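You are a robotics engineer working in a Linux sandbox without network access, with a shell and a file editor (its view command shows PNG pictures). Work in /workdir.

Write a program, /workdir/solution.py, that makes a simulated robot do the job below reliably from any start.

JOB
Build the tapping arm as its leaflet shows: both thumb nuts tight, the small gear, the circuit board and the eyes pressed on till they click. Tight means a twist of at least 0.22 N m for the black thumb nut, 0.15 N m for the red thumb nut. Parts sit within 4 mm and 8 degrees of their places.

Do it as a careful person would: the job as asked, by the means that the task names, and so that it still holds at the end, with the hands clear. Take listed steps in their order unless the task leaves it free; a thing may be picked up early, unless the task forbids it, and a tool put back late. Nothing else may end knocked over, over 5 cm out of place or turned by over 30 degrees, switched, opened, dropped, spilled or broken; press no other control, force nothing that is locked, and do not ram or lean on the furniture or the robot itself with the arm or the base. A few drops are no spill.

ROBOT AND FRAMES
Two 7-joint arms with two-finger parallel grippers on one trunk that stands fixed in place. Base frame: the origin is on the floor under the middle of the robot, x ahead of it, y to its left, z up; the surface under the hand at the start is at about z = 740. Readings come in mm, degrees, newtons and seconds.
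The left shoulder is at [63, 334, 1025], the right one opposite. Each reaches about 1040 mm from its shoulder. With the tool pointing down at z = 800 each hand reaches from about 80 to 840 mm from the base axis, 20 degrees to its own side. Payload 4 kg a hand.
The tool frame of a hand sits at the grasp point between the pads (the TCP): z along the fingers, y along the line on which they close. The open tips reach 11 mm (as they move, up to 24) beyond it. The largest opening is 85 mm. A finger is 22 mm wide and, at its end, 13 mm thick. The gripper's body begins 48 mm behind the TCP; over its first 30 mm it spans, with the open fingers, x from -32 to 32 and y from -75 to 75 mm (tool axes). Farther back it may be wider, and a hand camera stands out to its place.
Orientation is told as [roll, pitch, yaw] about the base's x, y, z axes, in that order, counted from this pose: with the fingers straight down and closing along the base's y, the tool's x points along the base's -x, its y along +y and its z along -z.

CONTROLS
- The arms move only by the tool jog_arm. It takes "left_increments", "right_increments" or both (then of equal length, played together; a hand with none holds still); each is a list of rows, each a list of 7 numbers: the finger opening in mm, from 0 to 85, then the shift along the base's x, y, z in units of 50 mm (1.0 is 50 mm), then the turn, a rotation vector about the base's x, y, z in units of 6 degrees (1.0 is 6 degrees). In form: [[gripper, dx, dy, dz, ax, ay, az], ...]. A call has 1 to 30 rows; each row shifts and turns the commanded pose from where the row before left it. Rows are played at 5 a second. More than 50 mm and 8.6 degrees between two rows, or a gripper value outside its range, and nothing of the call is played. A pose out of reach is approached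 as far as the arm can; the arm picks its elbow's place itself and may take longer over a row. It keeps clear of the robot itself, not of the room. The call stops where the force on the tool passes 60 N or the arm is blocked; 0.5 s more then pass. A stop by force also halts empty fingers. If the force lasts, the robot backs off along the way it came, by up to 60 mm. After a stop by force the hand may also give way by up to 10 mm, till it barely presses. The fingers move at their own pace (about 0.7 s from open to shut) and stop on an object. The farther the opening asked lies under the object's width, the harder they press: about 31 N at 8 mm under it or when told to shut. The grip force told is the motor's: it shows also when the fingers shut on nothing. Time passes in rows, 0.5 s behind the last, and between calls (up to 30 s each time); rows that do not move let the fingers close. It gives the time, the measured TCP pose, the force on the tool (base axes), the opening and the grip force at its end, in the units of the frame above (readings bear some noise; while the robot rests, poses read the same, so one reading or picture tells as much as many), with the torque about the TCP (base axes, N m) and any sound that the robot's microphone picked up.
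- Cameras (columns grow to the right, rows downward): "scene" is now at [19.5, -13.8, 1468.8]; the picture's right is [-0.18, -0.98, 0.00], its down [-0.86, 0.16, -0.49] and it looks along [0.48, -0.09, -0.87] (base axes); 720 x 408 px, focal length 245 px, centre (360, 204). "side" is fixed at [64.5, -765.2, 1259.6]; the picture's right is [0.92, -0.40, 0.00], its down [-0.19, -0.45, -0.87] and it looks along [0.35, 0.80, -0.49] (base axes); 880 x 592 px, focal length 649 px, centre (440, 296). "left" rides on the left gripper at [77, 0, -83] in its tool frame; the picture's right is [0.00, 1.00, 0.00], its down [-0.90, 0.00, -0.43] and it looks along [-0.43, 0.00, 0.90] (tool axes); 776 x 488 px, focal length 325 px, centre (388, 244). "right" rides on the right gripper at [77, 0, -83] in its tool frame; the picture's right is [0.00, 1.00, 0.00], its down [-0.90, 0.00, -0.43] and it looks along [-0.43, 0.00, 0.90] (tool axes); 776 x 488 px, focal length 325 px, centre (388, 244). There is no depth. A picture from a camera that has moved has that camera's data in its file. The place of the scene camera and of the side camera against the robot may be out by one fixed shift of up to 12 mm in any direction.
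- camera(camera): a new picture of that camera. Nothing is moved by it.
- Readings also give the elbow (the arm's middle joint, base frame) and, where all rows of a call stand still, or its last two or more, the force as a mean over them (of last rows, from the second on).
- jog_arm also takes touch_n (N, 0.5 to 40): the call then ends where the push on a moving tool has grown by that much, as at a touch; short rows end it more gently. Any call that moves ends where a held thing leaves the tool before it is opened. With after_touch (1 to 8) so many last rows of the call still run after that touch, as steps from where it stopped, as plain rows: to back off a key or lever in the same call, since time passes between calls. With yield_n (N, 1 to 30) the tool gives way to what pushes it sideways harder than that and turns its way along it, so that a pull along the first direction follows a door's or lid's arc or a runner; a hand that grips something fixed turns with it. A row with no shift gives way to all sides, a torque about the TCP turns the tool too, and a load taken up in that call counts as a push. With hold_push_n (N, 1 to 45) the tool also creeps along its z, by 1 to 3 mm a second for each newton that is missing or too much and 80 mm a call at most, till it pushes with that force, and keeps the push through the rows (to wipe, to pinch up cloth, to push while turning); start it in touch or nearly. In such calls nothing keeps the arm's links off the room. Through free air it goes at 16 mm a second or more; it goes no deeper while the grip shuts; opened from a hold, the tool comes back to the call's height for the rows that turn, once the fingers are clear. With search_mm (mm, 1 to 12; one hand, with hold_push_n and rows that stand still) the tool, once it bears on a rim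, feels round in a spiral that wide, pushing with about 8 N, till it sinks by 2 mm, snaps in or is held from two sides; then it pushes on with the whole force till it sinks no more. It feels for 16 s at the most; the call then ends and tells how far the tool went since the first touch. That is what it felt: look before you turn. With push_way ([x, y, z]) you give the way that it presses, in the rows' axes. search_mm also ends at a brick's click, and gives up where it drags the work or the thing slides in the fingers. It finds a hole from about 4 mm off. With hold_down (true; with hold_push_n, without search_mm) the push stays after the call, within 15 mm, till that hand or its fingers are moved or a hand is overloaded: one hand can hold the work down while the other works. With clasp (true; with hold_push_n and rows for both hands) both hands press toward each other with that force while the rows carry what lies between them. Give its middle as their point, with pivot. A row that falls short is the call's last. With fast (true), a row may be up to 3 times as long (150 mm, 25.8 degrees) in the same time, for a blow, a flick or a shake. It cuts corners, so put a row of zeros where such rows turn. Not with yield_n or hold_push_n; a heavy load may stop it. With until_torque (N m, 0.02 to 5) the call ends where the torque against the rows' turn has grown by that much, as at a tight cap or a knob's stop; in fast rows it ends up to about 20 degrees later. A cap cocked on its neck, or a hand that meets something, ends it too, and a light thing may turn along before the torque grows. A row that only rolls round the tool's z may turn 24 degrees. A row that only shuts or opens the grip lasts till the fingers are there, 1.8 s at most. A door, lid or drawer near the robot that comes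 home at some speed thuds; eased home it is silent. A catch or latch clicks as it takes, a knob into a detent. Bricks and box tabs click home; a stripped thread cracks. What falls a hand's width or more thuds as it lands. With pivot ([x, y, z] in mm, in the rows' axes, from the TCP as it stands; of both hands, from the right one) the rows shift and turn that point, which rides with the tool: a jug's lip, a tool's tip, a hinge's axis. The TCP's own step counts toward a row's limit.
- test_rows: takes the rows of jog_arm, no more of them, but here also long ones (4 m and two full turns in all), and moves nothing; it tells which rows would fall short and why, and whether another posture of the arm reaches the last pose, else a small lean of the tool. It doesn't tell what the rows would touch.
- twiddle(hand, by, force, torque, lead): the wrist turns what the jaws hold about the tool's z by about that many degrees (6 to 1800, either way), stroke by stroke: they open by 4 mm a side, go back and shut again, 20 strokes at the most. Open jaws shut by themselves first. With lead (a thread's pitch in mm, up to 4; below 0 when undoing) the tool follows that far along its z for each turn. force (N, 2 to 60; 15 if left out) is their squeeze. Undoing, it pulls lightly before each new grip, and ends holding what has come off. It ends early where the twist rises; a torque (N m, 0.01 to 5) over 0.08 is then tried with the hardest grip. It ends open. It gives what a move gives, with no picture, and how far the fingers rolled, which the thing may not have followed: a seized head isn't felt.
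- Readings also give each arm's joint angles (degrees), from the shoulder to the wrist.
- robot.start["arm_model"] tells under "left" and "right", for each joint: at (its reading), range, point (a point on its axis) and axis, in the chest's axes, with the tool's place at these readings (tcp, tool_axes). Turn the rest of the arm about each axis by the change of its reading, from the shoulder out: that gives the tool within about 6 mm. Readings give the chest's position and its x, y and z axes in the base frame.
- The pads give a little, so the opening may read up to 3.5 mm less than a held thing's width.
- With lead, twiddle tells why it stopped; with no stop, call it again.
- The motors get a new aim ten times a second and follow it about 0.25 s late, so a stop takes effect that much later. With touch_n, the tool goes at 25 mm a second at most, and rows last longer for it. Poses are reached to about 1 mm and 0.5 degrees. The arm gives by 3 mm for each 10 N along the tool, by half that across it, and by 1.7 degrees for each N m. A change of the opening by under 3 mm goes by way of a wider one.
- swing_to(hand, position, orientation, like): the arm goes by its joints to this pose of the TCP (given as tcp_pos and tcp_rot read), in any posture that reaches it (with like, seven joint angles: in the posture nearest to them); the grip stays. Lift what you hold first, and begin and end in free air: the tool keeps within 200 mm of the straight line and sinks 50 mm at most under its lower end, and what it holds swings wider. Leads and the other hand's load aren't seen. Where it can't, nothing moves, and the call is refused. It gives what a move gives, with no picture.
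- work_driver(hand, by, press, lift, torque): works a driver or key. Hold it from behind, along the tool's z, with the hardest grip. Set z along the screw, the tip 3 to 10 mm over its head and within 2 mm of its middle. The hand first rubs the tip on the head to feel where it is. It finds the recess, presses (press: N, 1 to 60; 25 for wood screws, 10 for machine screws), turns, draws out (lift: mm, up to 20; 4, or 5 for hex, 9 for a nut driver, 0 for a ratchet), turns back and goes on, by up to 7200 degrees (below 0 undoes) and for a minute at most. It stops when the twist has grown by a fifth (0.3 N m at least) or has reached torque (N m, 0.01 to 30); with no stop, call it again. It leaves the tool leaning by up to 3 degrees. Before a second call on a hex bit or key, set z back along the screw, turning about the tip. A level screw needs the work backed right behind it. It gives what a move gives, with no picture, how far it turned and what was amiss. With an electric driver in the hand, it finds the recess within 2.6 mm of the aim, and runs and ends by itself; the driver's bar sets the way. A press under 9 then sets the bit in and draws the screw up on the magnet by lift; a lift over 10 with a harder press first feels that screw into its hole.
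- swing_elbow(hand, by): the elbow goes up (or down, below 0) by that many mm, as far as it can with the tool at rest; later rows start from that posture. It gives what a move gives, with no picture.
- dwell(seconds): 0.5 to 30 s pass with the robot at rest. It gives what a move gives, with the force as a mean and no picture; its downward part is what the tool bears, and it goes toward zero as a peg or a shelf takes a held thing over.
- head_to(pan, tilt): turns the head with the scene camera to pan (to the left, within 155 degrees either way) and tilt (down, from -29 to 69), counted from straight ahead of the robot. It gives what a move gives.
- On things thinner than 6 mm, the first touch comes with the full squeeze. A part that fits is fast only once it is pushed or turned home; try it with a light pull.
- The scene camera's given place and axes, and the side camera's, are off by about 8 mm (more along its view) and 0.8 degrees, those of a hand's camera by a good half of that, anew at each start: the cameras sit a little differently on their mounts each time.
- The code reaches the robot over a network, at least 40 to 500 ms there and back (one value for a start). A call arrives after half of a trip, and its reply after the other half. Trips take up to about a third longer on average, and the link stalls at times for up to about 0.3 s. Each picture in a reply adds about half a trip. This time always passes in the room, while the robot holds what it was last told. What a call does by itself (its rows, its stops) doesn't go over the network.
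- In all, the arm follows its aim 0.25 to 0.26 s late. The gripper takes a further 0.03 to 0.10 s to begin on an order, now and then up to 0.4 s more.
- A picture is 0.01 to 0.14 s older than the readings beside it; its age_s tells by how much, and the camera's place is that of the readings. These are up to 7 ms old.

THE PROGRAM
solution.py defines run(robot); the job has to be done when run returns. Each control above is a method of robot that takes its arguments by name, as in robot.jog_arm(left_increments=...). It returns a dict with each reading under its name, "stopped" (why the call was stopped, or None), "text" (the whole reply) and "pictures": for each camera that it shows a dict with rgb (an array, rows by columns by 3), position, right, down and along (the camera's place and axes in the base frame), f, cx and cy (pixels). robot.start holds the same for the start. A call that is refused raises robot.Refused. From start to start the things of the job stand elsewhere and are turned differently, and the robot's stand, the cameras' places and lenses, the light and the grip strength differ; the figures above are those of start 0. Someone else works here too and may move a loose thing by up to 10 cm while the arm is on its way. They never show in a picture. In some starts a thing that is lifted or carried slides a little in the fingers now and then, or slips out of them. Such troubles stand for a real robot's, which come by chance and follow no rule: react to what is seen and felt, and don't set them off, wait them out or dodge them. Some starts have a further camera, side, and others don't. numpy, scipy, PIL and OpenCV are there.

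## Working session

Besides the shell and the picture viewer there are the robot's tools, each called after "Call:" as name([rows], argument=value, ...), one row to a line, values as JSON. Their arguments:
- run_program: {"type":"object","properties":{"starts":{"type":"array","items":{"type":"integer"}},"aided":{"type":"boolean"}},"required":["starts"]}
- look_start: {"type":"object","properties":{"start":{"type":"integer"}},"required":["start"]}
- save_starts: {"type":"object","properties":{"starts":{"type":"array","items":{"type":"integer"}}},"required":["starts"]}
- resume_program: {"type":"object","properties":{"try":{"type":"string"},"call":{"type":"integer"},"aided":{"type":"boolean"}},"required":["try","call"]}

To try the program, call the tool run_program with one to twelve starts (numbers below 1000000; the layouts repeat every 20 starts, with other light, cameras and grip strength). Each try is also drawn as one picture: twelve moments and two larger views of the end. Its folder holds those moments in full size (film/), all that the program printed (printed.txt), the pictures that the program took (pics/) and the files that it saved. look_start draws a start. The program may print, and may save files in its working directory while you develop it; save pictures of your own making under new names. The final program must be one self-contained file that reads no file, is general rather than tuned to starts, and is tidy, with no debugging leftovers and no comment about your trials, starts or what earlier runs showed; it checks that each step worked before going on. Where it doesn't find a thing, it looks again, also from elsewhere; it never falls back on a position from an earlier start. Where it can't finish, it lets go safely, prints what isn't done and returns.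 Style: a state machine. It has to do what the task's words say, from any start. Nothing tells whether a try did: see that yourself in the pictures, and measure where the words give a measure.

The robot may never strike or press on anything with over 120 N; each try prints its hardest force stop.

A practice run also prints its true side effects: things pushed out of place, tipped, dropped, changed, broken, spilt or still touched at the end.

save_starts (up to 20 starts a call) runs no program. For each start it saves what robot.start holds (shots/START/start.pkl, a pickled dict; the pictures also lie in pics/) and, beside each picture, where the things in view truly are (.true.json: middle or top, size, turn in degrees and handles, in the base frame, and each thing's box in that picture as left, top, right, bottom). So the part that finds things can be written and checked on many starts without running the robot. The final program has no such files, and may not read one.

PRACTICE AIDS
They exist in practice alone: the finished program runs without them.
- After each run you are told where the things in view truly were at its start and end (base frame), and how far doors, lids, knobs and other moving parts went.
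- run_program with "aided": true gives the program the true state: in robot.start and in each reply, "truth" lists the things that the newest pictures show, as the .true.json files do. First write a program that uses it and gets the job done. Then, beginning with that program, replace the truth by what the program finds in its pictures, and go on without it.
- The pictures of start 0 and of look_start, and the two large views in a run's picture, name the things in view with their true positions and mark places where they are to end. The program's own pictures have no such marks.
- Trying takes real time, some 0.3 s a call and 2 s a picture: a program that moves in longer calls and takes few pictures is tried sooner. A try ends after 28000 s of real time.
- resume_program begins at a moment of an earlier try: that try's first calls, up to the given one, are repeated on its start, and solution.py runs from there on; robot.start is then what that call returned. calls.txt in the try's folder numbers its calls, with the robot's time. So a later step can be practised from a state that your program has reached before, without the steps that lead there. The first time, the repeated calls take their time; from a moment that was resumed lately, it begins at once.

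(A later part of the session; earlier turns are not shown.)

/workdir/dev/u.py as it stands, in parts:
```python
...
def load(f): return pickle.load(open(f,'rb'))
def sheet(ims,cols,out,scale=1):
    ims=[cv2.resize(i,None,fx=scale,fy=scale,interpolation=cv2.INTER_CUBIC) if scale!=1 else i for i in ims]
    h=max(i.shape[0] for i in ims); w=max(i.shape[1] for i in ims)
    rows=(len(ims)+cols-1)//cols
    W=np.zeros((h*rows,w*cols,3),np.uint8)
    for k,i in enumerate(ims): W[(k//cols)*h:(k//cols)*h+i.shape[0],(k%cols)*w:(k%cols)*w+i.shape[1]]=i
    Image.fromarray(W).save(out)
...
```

Call:
run_program(starts=[0,2,4,7,8,11,15,18], aided=true)

```text
start 0: the program ran to its end; ended at 96 s after 38 calls; force stops 0; side effects: none; picture: runs/011_start0/film.png
truly, at the start (base frame, mm): arm base middle [318.0, 41.0, 786.0], turned -90.0 degrees; blue motor middle [435.0, 98.0, 759.0], turned 27.0 degrees; yellow battery middle [401.0, 212.0, 749.0], turned -44.0 degrees; orange spacer middle [343.0, 232.0, 754.0], turned -46.0 degrees; big white gear middle [277.0, 256.0, 745.0], turned -91.0 degrees; teal upper arm middle [596.0, -256.0, 759.0], turned -3.0 degrees; brass ring middle [433.0, 274.0, 744.0], turned -157.0 degrees; white forearm middle [368.0, -178.0, 750.0], turned -69.0 degrees; purple tapper middle [355.0, -290.0, 790.0], turned -90.0 degrees; small red gear middle [363.0, 343.0, 746.0], turned 51.0 degrees; green circuit board middle [487.0, 336.0, 746.0], turned -126.0 degrees; black thumb nut middle [273.0, -295.0, 747.0], turned 57.0 degrees; red thumb nut middle [294.0, -383.0, 746.0], turned 86.0 degrees; googly eye middle [446.0, -149.0, 747.0], turned 105.0 degrees; googly eye middle [271.0, -119.0, 747.0],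 turned -23.0 degrees; lid middle [450.0, 620.0, 908.0], turned -95.0 degrees
truly, at the end (base frame, mm): arm base middle [318.0, 41.0, 786.0], turned -90.0 degrees; blue motor middle [435.0, 98.0, 759.0], turned 27.0 degrees; yellow battery middle [401.0, 212.0, 749.0], turned -44.0 degrees; orange spacer middle [343.0, 232.0, 754.0], turned -46.0 degrees; big white gear middle [277.0, 256.0, 745.0], turned -91.0 degrees; teal upper arm middle [596.0, -256.0, 759.0], turned -3.0 degrees; brass ring middle [433.0, 274.0, 744.0], turned -157.0 degrees; white forearm middle [368.0, -178.0, 750.0], turned -69.0 degrees; purple tapper middle [355.0, -290.0, 790.0], turned -90.0 degrees; small red gear middle [363.0, 343.0, 746.0], turned 51.0 degrees; green circuit board middle [487.0, 336.0, 746.0], turned -126.0 degrees; black thumb nut middle [273.0, -295.0, 747.0], turned 57.0 degrees; red thumb nut middle [294.0, -383.0, 746.0], turned 86.0 degrees; googly eye middle [446.0, -149.0, 747.0], turned 105.0 degrees; googly eye middle [271.0, -119.0, 747.0], turned -23.0 degrees; lid middle [450.0, 620.0, 908.0], turned -95.0 degrees
left 7 [-12.4, 6.1, 49.1, 91.8, -4.8, 84.2, 141.6]
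right 7 [-14.5, 6.2, 46.9, 91.6, -4.3, 84.3, 141.6]

start 2: the program ran to its end; ended at 100 s after 38 calls; force stops 0; side effects: none; picture: runs/011_start2/film.png
truly, at the start (base frame, mm): arm base middle [391.0, 31.0, 786.0], turned 95.0 degrees; blue motor middle [358.0, 224.0, 759.0], turned -65.0 degrees; yellow battery middle [399.0, 316.0, 749.0], turned 173.0 degrees; orange spacer middle [460.0, 310.0, 754.0], turned 92.0 degrees; big white gear middle [682.0, 364.0, 745.0], turned -93.0 degrees; teal upper arm middle [551.0, -300.0, 759.0], turned -22.0 degrees; brass ring middle [453.0, 237.0, 744.0], turned -32.0 degrees; white forearm middle [385.0, -218.0, 750.0], turned 76.0 degrees; purple tapper middle [455.0, -290.0, 790.0], turned -90.0 degrees; small red gear middle [334.0, 334.0, 746.0], turned -147.0 degrees; green circuit board middle [523.0, 197.0, 746.0], turned 70.0 degrees; black thumb nut middle [526.0, -14.0, 747.0], turned 94.0 degrees; red thumb nut middle [542.0, 129.0, 746.0], turned 178.0 degrees; googly eye middle [525.0, -153.0, 747.0], turned 97.0 degrees; googly eye middle [475.0, -401.0, 747.0], turned 162.0 degrees; lid middle [550.0, 620.0, 908.0], turned -95.0 degrees
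truly, at the end (base frame, mm): arm base middle [391.0, 31.0, 786.0], turned 95.0 degrees; blue motor middle [358.0, 224.0, 759.0], turned -65.0 degrees; yellow battery middle [399.0, 316.0, 749.0], turned 173.0 degrees; orange spacer middle [460.0, 310.0, 754.0], turned 92.0 degrees; big white gear middle [682.0, 364.0, 745.0], turned -93.0 degrees; teal upper arm middle [551.0, -300.0, 759.0], turned -22.0 degrees; brass ring middle [453.0, 237.0, 744.0], turned -32.0 degrees; white forearm middle [385.0, -218.0, 750.0], turned 76.0 degrees; purple tapper middle [455.0, -290.0, 790.0], turned -90.0 degrees; small red gear middle [334.0, 334.0, 746.0], turned -147.0 degrees; green circuit board middle [523.0, 197.0, 746.0], turned 70.0 degrees; black thumb nut middle [526.0, -14.0, 747.0], turned 94.0 degrees; red thumb nut middle [542.0, 129.0, 746.0], turned 178.0 degrees; googly eye middle [525.0, -153.0, 747.0], turned 97.0 degrees; googly eye middle [475.0, -401.0, 747.0], turned 162.0 degrees; lid middle [550.0, 620.0, 908.0], turned -95.0 degrees
left 7 [-16.5, 5.9, 44.1, 92.0, -4.1, 83.7, 140.4]
right 7 [-23.8, 5.2, 35.3, 92.5, -3.1, 83.1, 139.0]

start 4: the program ran to its end; ended at 96 s after 39 calls; force stops 0; side effects: none; picture: runs/011_start4/film.png
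truly, at the start (base frame, mm): arm base middle [505.0, -10.0, 786.0], turned -90.0 degrees; blue motor middle [610.0, 45.0, 759.0], turned -151.0 degrees; yellow battery middle [572.0, 327.0, 749.0], turned -98.0 degrees; orange spacer middle [482.0, 164.0, 754.0], turned 1.0 degrees; big white gear middle [493.0, 269.0, 745.0], turned -175.0 degrees; teal upper arm middle [392.0, 64.0, 759.0], turned 96.0 degrees; brass ring middle [714.0, 290.0, 744.0], turned -23.0 degrees; white forearm middle [539.0, -232.0, 750.0], turned 58.0 degrees; purple tapper middle [505.0, -340.0, 790.0], turned -90.0 degrees; small red gear middle [541.0, 163.0, 746.0], turned -66.0 degrees; green circuit board middle [424.0, 302.0, 746.0], turned 96.0 degrees; black thumb nut middle [448.0, -212.0, 747.0], turned 98.0 degrees; red thumb nut middle [401.0, -331.0, 746.0], turned 86.0 degrees; googly eye middle [416.0, -406.0, 747.0], turned 105.0 degrees; googly eye middle [570.0, -377.0, 747.0], turned -6.0 degrees; lid middle [600.0, 570.0, 908.0], turned -95.0 degrees
truly, at the end (base frame, mm): arm base middle [505.0, -10.0, 786.0], turned -90.0 degrees; blue motor middle [610.0, 45.0, 759.0], turned -151.0 degrees; yellow battery middle [572.0, 327.0, 749.0], turned -98.0 degrees; orange spacer middle [482.0, 164.0, 754.0], turned 1.0 degrees; big white gear middle [493.0, 269.0, 745.0], turned -175.0 degrees; teal upper arm middle [392.0, 64.0, 759.0], turned 96.0 degrees; brass ring middle [714.0, 290.0, 744.0], turned -23.0 degrees; white forearm middle [539.0, -232.0, 750.0], turned 58.0 degrees; purple tapper middle [505.0, -340.0, 790.0], turned -90.0 degrees; small red gear middle [541.0, 163.0, 746.0], turned -66.0 degrees; green circuit board middle [424.0, 302.0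, 746.0], turned 96.0 degrees; black thumb nut middle [448.0, -212.0, 747.0], turned 98.0 degrees; red thumb nut middle [401.0, -331.0, 746.0], turned 86.0 degrees; googly eye middle [416.0, -406.0, 747.0], turned 105.0 degrees; googly eye middle [570.0, -377.0, 747.0], turned -6.0 degrees; lid middle [600.0, 570.0, 908.0], turned -95.0 degrees
left 7 [-20.8, 5.7, 38.8, 92.1, -3.4, 83.7, 140.0]
right 7 [-38.0, 5.2, 20.0, 90.9, -2.1, 84.3, 138.3]

start 7: the program ran to its end; ended at 88 s after 38 calls; force stops 0; side effects: none; picture: runs/011_start7/film.png
truly, at the start (base frame, mm): arm base middle [355.0, -60.0, 786.0], turned -90.0 degrees; blue motor middle [308.0, 265.0, 759.0], turned -25.0 degrees; yellow battery middle [406.0, 215.0, 749.0], turned -54.0 degrees; orange spacer middle [245.0, -132.0, 754.0], turned 136.0 degrees; big white gear middle [240.0, 11.0, 745.0], turned -77.0 degrees; teal upper arm middle [447.0, -330.0, 759.0], turned -100.0 degrees; brass ring middle [333.0, 143.0, 744.0], turned 8.0 degrees; white forearm middle [352.0, -252.0, 750.0], turned -94.0 degrees; purple tapper middle [355.0, -390.0, 790.0], turned -90.0 degrees; small red gear middle [432.0, 139.0, 746.0], turned -136.0 degrees; green circuit board middle [564.0, 196.0, 746.0], turned 11.0 degrees; black thumb nut middle [415.0, -451.0, 747.0], turned 129.0 degrees; red thumb nut middle [377.0, -342.0, 746.0], turned 158.0 degrees; googly eye middle [434.0, -215.0, 747.0], turned -159.0 degrees; googly eye middle [276.0, -219.0, 747.0], turned 113.0 degrees; leaflet middle [592.0, -60.0, 873.0], turned -90.0 degrees
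truly, at the end (base frame, mm): arm base middle [355.0, -60.0, 786.0], turned -90.0 degrees; blue motor middle [308.0, 265.0, 759.0], turned -25.0 degrees; yellow battery middle [406.0, 215.0, 749.0], turned -54.0 degrees; orange spacer middle [245.0, -132.0, 754.0], turned 136.0 degrees; big white gear middle [240.0, 11.0, 745.0], turned -77.0 degrees; teal upper arm middle [447.0, -330.0, 759.0], turned -100.0 degrees; brass ring middle [333.0, 143.0, 744.0], turned 8.0 degrees; white forearm middle [352.0, -252.0, 750.0], turned -94.0 degrees; purple tapper middle [355.0, -390.0, 790.0], turned -90.0 degrees; small red gear middle [432.0, 139.0, 746.0], turned -136.0 degrees; green circuit board middle [564.0, 196.0, 746.0], turned 11.0 degrees; black thumb nut middle [415.0, -451.0, 747.0], turned 129.0 degrees; red thumb nut middle [377.0, -342.0, 746.0], turned 158.0 degrees; googly eye middle [434.0, -215.0, 747.0], turned -159.0 degrees; googly eye middle [276.0, -219.0, 747.0], turned 113.0 degrees; lid middle [450.0, 520.0, 908.0], turned -95.0 degrees
left 7 [-21.7, 5.6, 38.0, 92.0, -3.3, 83.9, 140.2]
right 7 [-31.9, 5.3, 26.6, 91.1, -2.1, 84.4, 138.4]

start 8: the program ran to its end; ended at 87 s after 39 calls; force stops 0; side effects: none; picture: runs/011_start8/film.png
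truly, at the start (base frame, mm): arm base middle [418.0, -67.0, 786.0], turned -91.0 degrees; blue motor middle [289.0, 22.0, 759.0], turned -14.0 degrees; yellow battery middle [539.0, 196.0, 749.0], turned 40.0 degrees; orange spacer middle [469.0, 106.0, 754.0], turned 168.0 degrees; big white gear middle [404.0, 213.0, 745.0], turned 29.0 degrees; teal upper arm middle [614.0, -387.0, 759.0], turned -10.0 degrees; brass ring middle [300.0, 144.0, 744.0], turned -179.0 degrees; white forearm middle [461.0, -357.0, 750.0], turned -83.0 degrees; purple tapper middle [405.0, -440.0, 790.0], turned -90.0 degrees; small red gear middle [541.0, 251.0, 746.0], turned 88.0 degrees; green circuit board middle [564.0, 130.0, 746.0], turned 7.0 degrees; black thumb nut middle [388.0, -546.0, 747.0], turned 134.0 degrees; red thumb nut middle [367.0, -285.0, 746.0], turned -42.0 degrees; googly eye middle [388.0, -363.0, 747.0], turned 7.0 degrees; googly eye middle [338.0, -226.0, 747.0], turned 105.0 degrees; leaflet middle [624.0, -116.0, 873.0], turned -92.0 degrees
truly, at the end (base frame, mm): arm base middle [418.0, -67.0, 786.0], turned -91.0 degrees; blue motor middle [289.0, 22.0, 759.0], turned -14.0 degrees; yellow battery middle [539.0, 196.0, 749.0], turned 40.0 degrees; orange spacer middle [469.0, 106.0, 754.0], turned 168.0 degrees; big white gear middle [404.0, 213.0, 745.0], turned 29.0 degrees; teal upper arm middle [614.0, -387.0, 759.0], turned -10.0 degrees; brass ring middle [300.0, 144.0, 744.0], turned -179.0 degrees; white forearm middle [461.0, -357.0, 750.0], turned -83.0 degrees; purple tapper middle [405.0, -440.0, 790.0], turned -90.0 degrees; small red gear middle [541.0, 251.0, 746.0], turned 88.0 degrees; green circuit board middle [564.0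, 130.0, 746.0], turned 7.0 degrees; black thumb nut middle [388.0, -546.0, 747.0], turned 134.0 degrees; red thumb nut middle [367.0, -285.0, 746.0], turned -42.0 degrees; googly eye middle [388.0, -363.0, 747.0], turned 7.0 degrees; googly eye middle [338.0, -226.0, 747.0], turned 105.0 degrees; magnifying glass middle [370.0, 770.0, 829.0], turned -86.0 degrees
left 7 [-34.7, 5.3, 23.8, 91.5, -2.3, 83.8, 138.6]
right 7 [-34.5, 5.3, 23.9, 91.4, -2.3, 84.1, 138.3]

start 11: the program ran to its end; ended at 94 s after 37 calls; force stops 0; side effects: none; picture: runs/011_start11/film.png
truly, at the start (base frame, mm): arm base middle [383.0, 18.0, 786.0], turned -87.0 degrees; blue motor middle [258.0, 265.0, 759.0], turned -93.0 degrees; yellow battery middle [325.0, 234.0, 749.0], turned 174.0 degrees; orange spacer middle [268.0, 343.0, 754.0], turned -104.0 degrees; big white gear middle [405.0, 251.0, 745.0], turned -25.0 degrees; teal upper arm middle [446.0, -233.0, 759.0], turned -95.0 degrees; brass ring middle [283.0, 189.0, 744.0], turned -180.0 degrees; white forearm middle [254.0, -177.0, 750.0], turned 115.0 degrees; purple tapper middle [355.0, -290.0, 790.0], turned -90.0 degrees; small red gear middle [258.0, 52.0, 746.0], turned 148.0 degrees; green circuit board middle [599.0, 315.0, 746.0], turned -90.0 degrees; black thumb nut middle [366.0, -352.0, 747.0], turned -17.0 degrees; red thumb nut middle [273.0, -342.0, 746.0], turned -178.0 degrees; googly eye middle [360.0, -220.0, 747.0], turned -77.0 degrees; googly eye middle [251.0, -264.0, 747.0], turned -106.0 degrees; leaflet middle [592.0, 40.0, 873.0], turned -90.0 degrees
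truly, at the end (base frame, mm): arm base middle [383.0, 18.0, 786.0], turned -87.0 degrees; blue motor middle [258.0, 265.0, 759.0], turned -93.0 degrees; yellow battery middle [325.0, 234.0, 749.0], turned 174.0 degrees; orange spacer middle [268.0, 343.0, 754.0], turned -104.0 degrees; big white gear middle [405.0, 251.0, 745.0], turned -25.0 degrees; teal upper arm middle [446.0, -233.0, 759.0], turned -95.0 degrees; brass ring middle [283.0, 189.0, 744.0], turned -180.0 degrees; white forearm middle [254.0, -177.0, 750.0], turned 115.0 degrees; purple tapper middle [355.0, -290.0, 790.0], turned -90.0 degrees; small red gear middle [258.0, 52.0, 746.0], turned 148.0 degrees; green circuit board middle [599.0, 315.0, 746.0], turned -90.0 degrees; black thumb nut middle [366.0, -352.0, 747.0], turned -17.0 degrees; red thumb nut middle [273.0, -342.0, 746.0], turned -178.0 degrees; googly eye middle [360.0, -220.0, 747.0], turned -77.0 degrees; googly eye middle [251.0, -264.0, 747.0], turned -106.0 degrees; lid middle [450.0, 620.0, 908.0], turned -95.0 degrees
left 7 [-17.9, 5.5, 42.6, 92.1, -3.9, 83.6, 140.4]
right 7 [-15.3, 6.0, 46.0, 91.7, -4.4, 84.2, 141.9]

start 15: the program ran to its end; ended at 83 s after 37 calls; force stops 0; side effects: none; picture: runs/011_start15/film.png
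truly, at the start (base frame, mm): arm base middle [677.0, -16.0, 786.0], turned -103.0 degrees; blue motor middle [662.0, 170.0, 759.0], turned 24.0 degrees; yellow battery middle [847.0, 273.0, 749.0], turned -109.0 degrees; orange spacer middle [594.0, 340.0, 754.0], turned -6.0 degrees; big white gear middle [767.0, 168.0, 745.0], turned -113.0 degrees; teal upper arm middle [873.0, -292.0, 759.0], turned -159.0 degrees; brass ring middle [704.0, 258.0, 744.0], turned -143.0 degrees; white forearm middle [678.0, -250.0, 750.0], turned -92.0 degrees; purple tapper middle [705.0, -340.0, 790.0], turned -90.0 degrees; small red gear middle [806.0, 58.0, 746.0], turned -31.0 degrees; green circuit board middle [623.0, 281.0, 746.0], turned 2.0 degrees; black thumb nut middle [645.0, -364.0, 747.0], turned 107.0 degrees; red thumb nut middle [749.0, -344.0, 746.0], turned -19.0 degrees; googly eye middle [730.0, -434.0, 747.0], turned 125.0 degrees; googly eye middle [693.0, -456.0, 747.0], turned -1.0 degrees
truly, at the end (base frame, mm): arm base middle [677.0, -16.0, 786.0], turned -103.0 degrees; blue motor middle [662.0, 170.0, 759.0], turned 24.0 degrees; yellow battery middle [847.0, 273.0, 749.0], turned -109.0 degrees; orange spacer middle [594.0, 340.0, 754.0], turned -6.0 degrees; big white gear middle [767.0, 168.0, 745.0], turned -113.0 degrees; teal upper arm middle [873.0, -292.0, 759.0], turned -159.0 degrees; brass ring middle [704.0, 258.0, 744.0], turned -143.0 degrees; white forearm middle [678.0, -250.0, 750.0], turned -92.0 degrees; purple tapper middle [705.0, -340.0, 790.0], turned -90.0 degrees; small red gear middle [806.0, 58.0, 746.0], turned -31.0 degrees; green circuit board middle [623.0, 281.0, 746.0], turned 2.0 degrees; black thumb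 nut middle [645.0, -364.0, 747.0], turned 107.0 degrees; red thumb nut middle [749.0, -344.0, 746.0], turned -19.0 degrees; googly eye middle [730.0, -434.0, 747.0], turned 125.0 degrees; googly eye middle [693.0, -456.0, 747.0], turned -1.0 degrees
left 7 [-39.7, 5.1, 17.6, 91.5, -1.5, 83.5, 137.4]
right 7 [-51.4, 5.5, 4.7, 91.2, -0.6, 83.4, 136.1]

start 18: the program ran to its end; ended at 99 s after 38 calls; force stops 0; side effects: none; picture: runs/011_start18/film.png
truly, at the start (base frame, mm): arm base middle [471.0, 64.0, 786.0], turned -105.0 degrees; blue motor middle [357.0, 367.0, 759.0], turned 68.0 degrees; yellow battery middle [433.0, 361.0, 749.0], turned -2.0 degrees; orange spacer middle [575.0, 343.0, 754.0], turned 69.0 degrees; big white gear middle [450.0, 243.0, 745.0], turned 179.0 degrees; teal upper arm middle [543.0, -192.0, 759.0], turned -84.0 degrees; brass ring middle [651.0, 361.0, 744.0], turned -17.0 degrees; white forearm middle [451.0, -202.0, 750.0], turned -146.0 degrees; purple tapper middle [455.0, -290.0, 790.0], turned -90.0 degrees; small red gear middle [659.0, 296.0, 746.0], turned 103.0 degrees; green circuit board middle [535.0, 275.0, 746.0], turned 86.0 degrees; black thumb nut middle [330.0, 47.0, 747.0], turned 130.0 degrees; red thumb nut middle [354.0, -176.0, 746.0], turned 104.0 degrees; googly eye middle [474.0, -381.0, 747.0], turned -175.0 degrees; googly eye middle [534.0, -328.0, 747.0], turned -115.0 degrees; lid middle [550.0, 620.0, 908.0], turned -95.0 degrees
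truly, at the end (base frame, mm): arm base middle [471.0, 64.0, 786.0], turned -105.0 degrees; blue motor middle [357.0, 367.0, 759.0], turned 68.0 degrees; yellow battery middle [433.0, 361.0, 749.0], turned -2.0 degrees; orange spacer middle [575.0, 343.0, 754.0], turned 69.0 degrees; big white gear middle [450.0, 243.0, 745.0], turned 179.0 degrees; teal upper arm middle [543.0, -192.0, 759.0], turned -84.0 degrees; brass ring middle [651.0, 361.0, 744.0], turned -17.0 degrees; white forearm middle [451.0, -202.0, 750.0], turned -146.0 degrees; purple tapper middle [455.0, -290.0, 790.0], turned -90.0 degrees; small red gear middle [659.0, 296.0, 746.0], turned 103.0 degrees; green circuit board middle [535.0, 275.0, 746.0], turned 86.0 degrees; black thumb nut middle [330.0, 47.0, 747.0], turned 130.0 degrees; red thumb nut middle [354.0, -176.0, 746.0], turned 104.0 degrees; googly eye middle [474.0, -381.0, 747.0], turned -175.0 degrees; googly eye middle [534.0, -328.0, 747.0], turned -115.0 degrees; lid middle [550.0, 620.0, 908.0], turned -95.0 degrees
left 7 [-15.7, 5.5, 44.6, 92.1, -3.8, 83.9, 140.9]
right 7 [-19.6, 5.3, 40.4, 91.7, -3.6, 83.8, 139.9]
```

```bash
cd /workdir
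cat > /tmp/a.py <<'E'
import sys; sys.path.insert(0,'dev')
from u import *
ims=[]
for s in (0,2,4,7,8,11,15,18):
    im=load(f'runs/011_start{s}/scene.pkl')['pic']['rgb']; ims.append(im[20:300,120:620])
    for n in ('left_side_0','right_side_0'): ims.append(cv2.resize(load(f'runs/011_start{s}/{n}.pkl')['pic']['rgb'],(445,280),interpolation=cv2.INTER_AREA))
sheet(ims,6,'dev/t.png',0.66)
E
python /tmp/a.py
```

```text
(no output)
```

View /workdir/dev/t.png

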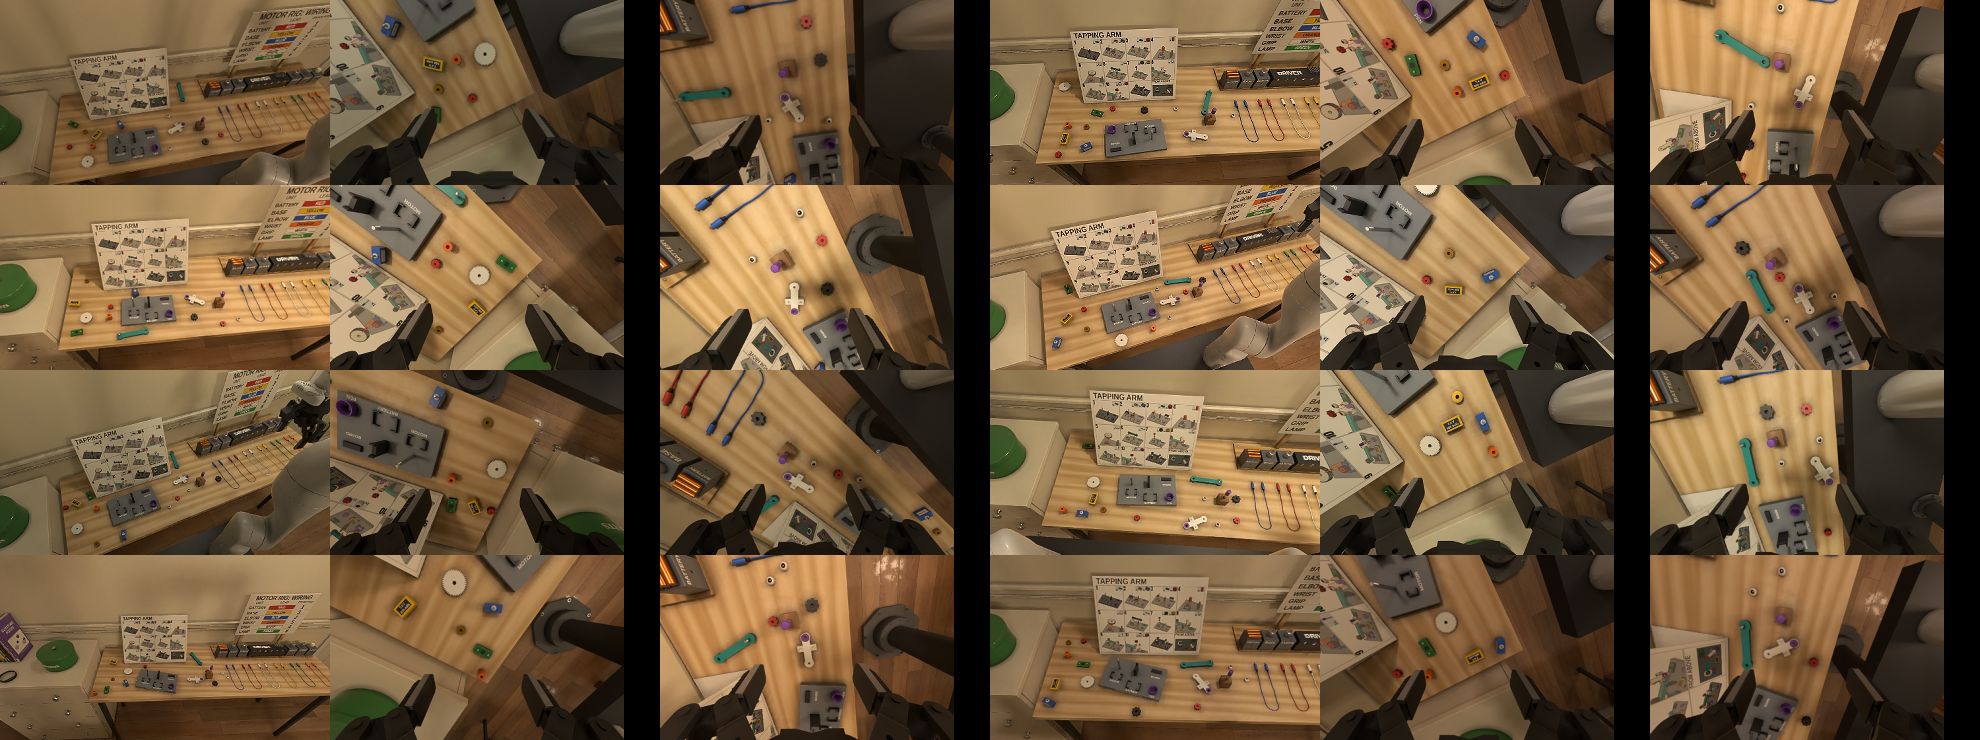

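```bash
cd /workdir && ls -la . src dev runs && cat src/00_head.py src/10_geom.py
```

```text
.:
total 72
drwxr-xr-x  8 agent agent  4096 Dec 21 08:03 .
drwxr-xr-x 22 root  root   4096 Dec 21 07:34 ..
drwxr-xr-x  2 agent agent  4096 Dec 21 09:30 dev
drwxr-xr-x  2 agent agent  4096 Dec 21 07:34 pics
drwxr-xr-x 19 agent agent  4096 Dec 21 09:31 runs
drwxr-xr-x 22 agent agent  4096 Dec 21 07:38 shots
-rw-r--r--  1 agent agent 30764 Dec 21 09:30 solution.py
drwxr-xr-x  2 agent agent  4096 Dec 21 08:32 src
drwxr-xr-x  3 agent agent  4096 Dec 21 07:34 start0

dev:
total 16948
drwxr-xr-x 2 agent agent    4096 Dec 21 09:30 .
drwxr-xr-x 8 agent agent    4096 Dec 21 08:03 ..
-rw-r--r-- 1 agent agent 3522471 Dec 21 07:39 all_side.png
-rw-r--r-- 1 agent agent    1392 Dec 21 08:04 base_x.pkl
-rw-r--r-- 1 agent agent    1382 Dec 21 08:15 base_x2.pkl
-rw-r--r-- 1 agent agent    2174 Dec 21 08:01 calib0.py
-rw-r--r-- 1 agent agent    3643 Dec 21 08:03 dims.py
-rw-r--r-- 1 agent agent    1818 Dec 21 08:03 fitbase.py
-rw-r--r-- 1 agent agent     925 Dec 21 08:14 fitbase2.py
-rw-r--r-- 1 agent agent    4222 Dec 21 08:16 fitparts.py
-rw-r--r-- 1 agent agent 1129881 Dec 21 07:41 leaf_0_10.png
-rw-r--r-- 1 agent agent 1190698 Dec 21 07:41 leaf_0_110.png
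-rw-r--r-- 1 agent agent 1128758 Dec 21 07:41 leaf_0_210.png
-rw-r--r-- 1 agent agent 1185059 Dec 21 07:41 leaf_1_10.png
-rw-r--r-- 1 agent agent 1220806 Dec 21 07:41 leaf_1_110.png
-rw-r--r-- 1 agent agent 1159268 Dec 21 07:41 leaf_1_210.png
-rw-r--r-- 1 agent agent 1139388 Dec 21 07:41 leaf_2_10.png
-rw-r--r-- 1 agent agent 1179118 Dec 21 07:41 leaf_2_110.png
-rw-r--r-- 1 agent agent 1131590 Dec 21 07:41 leaf_2_210.png
-rw-r--r-- 1 agent agent    1160 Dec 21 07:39 lib0.py
-rw-r--r-- 1 agent agent     384 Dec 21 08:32 mk.py
-rw-r--r-- 1 agent agent    1520 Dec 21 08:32 offplan.py
-rw-r--r-- 1 agent agent     687 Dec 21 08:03 ortho.py
-rw-r--r-- 1 agent agent     919 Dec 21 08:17 room.py
-rw-r--r-- 1 agent agent 2064922 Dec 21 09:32 t.png
-rw-r--r-- 1 agent agent 1153980 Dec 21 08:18 t2.png
-rw-r--r-- 1 agent agent     625 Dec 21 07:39 tab.py
-rw-r--r-- 1 agent agent    1824 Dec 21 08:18 tri.py
-rw-r--r-- 1 agent agent    1233 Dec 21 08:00 u.py
-rw-r--r-- 1 agent agent     935 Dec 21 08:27 world.py
-rw-r--r-- 1 agent agent    5061 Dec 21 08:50 x1.py
-rw-r--r-- 1 agent agent    1322 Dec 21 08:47 x2.py
-rw-r--r-- 1 agent agent    2715 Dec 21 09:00 x3.py
-rw-r--r-- 1 agent agent    1185 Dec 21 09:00 x3b.py
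-rw-r--r-- 1 agent agent    4183 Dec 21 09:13 x4.py
-rw-r--r-- 1 agent agent    2653 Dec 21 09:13 x4b.py
-rw-r--r-- 1 agent agent    3227 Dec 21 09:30 x5.py
-rw-r--r-- 1 agent agent    1669 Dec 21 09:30 x5b.py
-rw-r--r-- 1 agent agent    1558 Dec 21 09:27 xh.py

runs:
total 76
drwxr-xr-x 19 agent agent 4096 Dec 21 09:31 .
drwxr-xr-x  8 agent agent 4096 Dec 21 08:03 ..
drwxr-xr-x  3 agent agent 4096 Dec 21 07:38 002_start1
drwxr-xr-x  4 agent agent 4096 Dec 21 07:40 003_start3
drwxr-xr-x  4 agent agent 4096 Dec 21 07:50 004_start3
drwxr-xr-x  4 agent agent 4096 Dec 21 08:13 005_start14
drwxr-xr-x  4 agent agent 4096 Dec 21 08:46 006_start13
drwxr-xr-x  4 agent agent 4096 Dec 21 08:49 007_start13
drwxr-xr-x  4 agent agent 4096 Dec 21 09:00 008_start13
drwxr-xr-x  4 agent agent 4096 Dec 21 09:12 009_start13
drwxr-xr-x  4 agent agent 4096 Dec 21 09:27 010_start13
drwxr-xr-x  4 agent agent 4096 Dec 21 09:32 011_start0
drwxr-xr-x  4 agent agent 4096 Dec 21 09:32 011_start11
drwxr-xr-x  4 agent agent 4096 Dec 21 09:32 011_start15
drwxr-xr-x  4 agent agent 4096 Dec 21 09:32 011_start18
drwxr-xr-x  4 agent agent 4096 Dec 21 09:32 011_start2
drwxr-xr-x  4 agent agent 4096 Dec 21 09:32 011_start4
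drwxr-xr-x  4 agent agent 4096 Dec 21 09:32 011_start7
drwxr-xr-x  4 agent agent 4096 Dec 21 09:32 011_start8

src:
total 44
drwxr-xr-x 2 agent agent 4096 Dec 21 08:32 .
drwxr-xr-x 8 agent agent 4096 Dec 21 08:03 ..
-rw-r--r-- 1 agent agent  141 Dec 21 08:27 00_head.py
-rw-r--r-- 1 agent agent 7081 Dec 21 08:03 10_geom.py
-rw-r--r-- 1 agent agent 5360 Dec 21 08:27 20_kit.py
-rw-r--r-- 1 agent agent 7353 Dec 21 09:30 30_space.py
-rw-r--r-- 1 agent agent 3728 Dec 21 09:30 35_plan.py
-rw-r--r-- 1 agent agent 3872 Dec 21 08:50 40_arm.py
import dataclasses
import functools
import itertools
import math

import cv2
import numpy as np
from scipy.spatial.transform import Rotation
# --------------------------------------------------------------------------
# Frames and solids (mm and degrees; a pose is a 4 x 4 matrix)
# --------------------------------------------------------------------------

def pose(position=(0, 0, 0), axes=None, yaw=0.0):
    T = np.eye(4)
    c, s = math.cos(math.radians(yaw)), math.sin(math.radians(yaw))
    T[:3, :3] = [[c, -s, 0], [s, c, 0], [0, 0, 1]] if axes is None else axes
    T[:3, 3] = position
    return T


def turn(rotation_vector):
    return Rotation.from_rotvec(np.radians(rotation_vector)).as_matrix()


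def turn_between(A, B):
    """Rotation vector (base axes) that takes the axes of pose A to those of B."""
    return np.degrees(Rotation.from_matrix(B[:3, :3] @ A[:3, :3].T).as_rotvec())


def inverse(T):
    return pose(-T[:3, :3].T @ T[:3, 3], T[:3, :3].T)


def apply(T, points):
    return np.asarray(points, float) @ T[:3, :3].T + T[:3, 3]


def shifted(T, by):
    return pose(T[:3, 3] + by, T[:3, :3])


def nudged(T, six):
    """T after a shift (first three) and a turn (last three) in its own axes."""
    return T @ pose(six[:3], turn(six[3:]))


def yaw_of(T):
    return math.degrees(math.atan2(T[1, 0], T[0, 0]))


def tilt_of(T):
    return math.degrees(math.acos(np.clip(T[2, 2], -1, 1)))


def wrap(angle, period=360.0):
    return (angle + period / 2) % period - period / 2


def unit(v):
    v = np.asarray(v, float)
    return v / np.maximum(np.linalg.norm(v, axis=-1, keepdims=True), 1e-9)


def circle(radius, centre=(0, 0)):
    count = int(np.clip(radius * 5 + 0.37, 20, 64))
    a = np.arange(count) * 2 * np.pi / count
    return np.c_[np.cos(a), np.sin(a)] * radius + centre


def rectangle(length, width, centre=(0, 0)):
    return np.array([[-1, -1], [1, -1], [1, 1], [-1, 1]]) * [length / 2, width / 2] + centre


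def star(teeth, tip, root, tip_share, root_share):
    """Outline of a gear or a thumb nut, with a tooth on the x axis."""
    a = np.array([-tip_share / 2, tip_share / 2, 0.5 - root_share / 2, 0.5 + root_share / 2])
    a = (np.arange(teeth)[:, None] + a).ravel() * 2 * np.pi / teeth
    return np.c_[np.cos(a), np.sin(a)] * np.tile([tip, tip, root, root], teeth)[:, None]


def along_outline(outline, z, step):
    """Points on a closed outline at height z, their tangents and outward normals."""
    points, tangents = [], []
    for a, b in zip(outline, np.roll(outline, -1, 0)):
        count = max(1, int(np.linalg.norm(b - a) / step + 0.37))
        points.append(a + (b - a) * ((np.arange(count) + 0.5) / count)[:, None])
        tangents.append(np.tile(unit(b - a), (count, 1)))
    p, t = np.vstack(points), np.vstack(tangents)
    zero = np.zeros(len(p))
    return np.c_[p, zero + z], np.c_[t, zero], np.c_[t[:, 1], -t[:, 0], zero]


class Solid:
    """An upright box or cylinder. `edges` names those that show in a picture:
    t for the top rim, b for the bottom rim, s for the sides."""

    def __init__(self, round_, centre, half, colour, edges):
        self.round, self.colour, self.edges = round_, colour, edges
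        self.centre, self.half = np.array(centre, float), np.array(half, float)

    def outline(self):
        if self.round:
            return circle(self.half[0], self.centre[:2])
        return rectangle(*(2 * self.half[:2]), self.centre[:2])

    def corners(self):
        rim = self.outline()
        return np.vstack([np.c_[rim, np.full(len(rim), self.centre[2] + s * self.half[2])]
                          for s in (-1, 1)])

    def distance(self, points):
        """Signed distance of points from the surface."""
        p = points - self.centre
        if self.round:
            q = np.stack([np.hypot(p[..., 0], p[..., 1]), np.abs(p[..., 2])], -1) - self.half[1:]
        else:
            q = np.abs(p) - self.half
        return np.sqrt((np.maximum(q, 0) ** 2).sum(-1)) + np.minimum(q.max(-1), 0)

    def hides(self, points, eye, swell):
        """Which points the solid, grown by `swell`, hides from the eye."""
        p, d, half = points - self.centre, eye - points, self.half + swell
        d = np.where(np.abs(d) < 1e-9, 1e-9, d)
        ta, tb = (-half - p) / d, (half - p) / d
        enter, leave = np.minimum(ta, tb).max(1), np.maximum(ta, tb).min(1)
        if self.round:
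            a, b = (d[:, :2] ** 2).sum(1), (p[:, :2] * d[:, :2]).sum(1)
            root = np.sqrt(np.maximum(b * b - a * ((p[:, :2] ** 2).sum(1) - half[0] ** 2), 0))
            enter, leave = np.maximum(enter, (-b - root) / a), np.minimum(leave, (-b + root) / a)
        return (leave > np.maximum(enter, 0)) & (enter < 1)


def box(length, width, z0, z1, colour, at=(0, 0), edges="tbs"):
    return Solid(False, (*at, (z0 + z1) / 2), (length / 2, width / 2, (z1 - z0) / 2), colour, edges)


def cylinder(diameter, z0, z1, colour, at=(0, 0), edges="tbs"):
    radius = diameter / 2
    return Solid(True, (*at, (z0 + z1) / 2), (radius, radius, (z1 - z0) / 2), colour, edges)


class Shape:
    """Solids plus marks: level outlines (holes, labels, teeth) as (outline, z)."""

    def __init__(self, solids, marks=(), step=1.5):
        self.solids, self.step = solids, step
        self.corners = np.vstack([s.corners() for s in solids])
        self.low, self.high = self.corners.min(0), self.corners.max(0)
        self.radius = np.hypot(*self.corners[:, :2].T).max()
        self.middle = (self.low + self.high) / 2
        rims = []
        for s in solids:
            for key, side in (("t", 1), ("b", -1)):
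                if key in s.edges:
                    p, t, out = along_outline(s.outline(), s.centre[2] + side * s.half[2], step)
                    rims.append((p, t, 0.3 * (out - [0, 0, side])))
        for outline, z in marks:
            p, t, _ = along_outline(outline, z, step)
            rims.append((p, t, np.tile([0, 0, 0.3], (len(p), 1))))
        self.rims = rims

    def edges(self, eye):
        """Edge points as seen from the eye, their tangents, and a point just off each."""
        found = list(self.rims)
        for s in self.solids:
            if "s" not in s.edges:
                continue
            feet = s.outline()
            if s.round:
                way = eye[:2] - s.centre[:2]
                spread = math.acos(min(1.0, s.half[0] / max(np.linalg.norm(way), 1e-9)))
                a = math.atan2(way[1], way[0]) + np.array([spread, -spread])
                feet = s.centre[:2] + s.half[0] * np.c_[np.cos(a), np.sin(a)]
            count = max(1, int(2 * s.half[2] / self.step + 0.37))
            z = s.centre[2] + s.half[2] * ((2 * np.arange(count) + 1) / count - 1)
            p = np.c_[np.repeat(feet, count, 0), np.tile(z, len(feet))]
            found.append((p, np.tile([0.0, 0, 1], (len(p), 1)), 0.3 * unit((p - s.centre) * [1, 1, 0])))
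        p, t, off = (np.vstack(column) for column in zip(*found))
        return p, t, p + off

    def distance(self, points):
        return np.min([s.distance(points) for s in self.solids], 0)

    def hides(self, points, eye, swell=0.0):
        return np.any([s.hides(points, eye, swell) for s in self.solids], 0)
```

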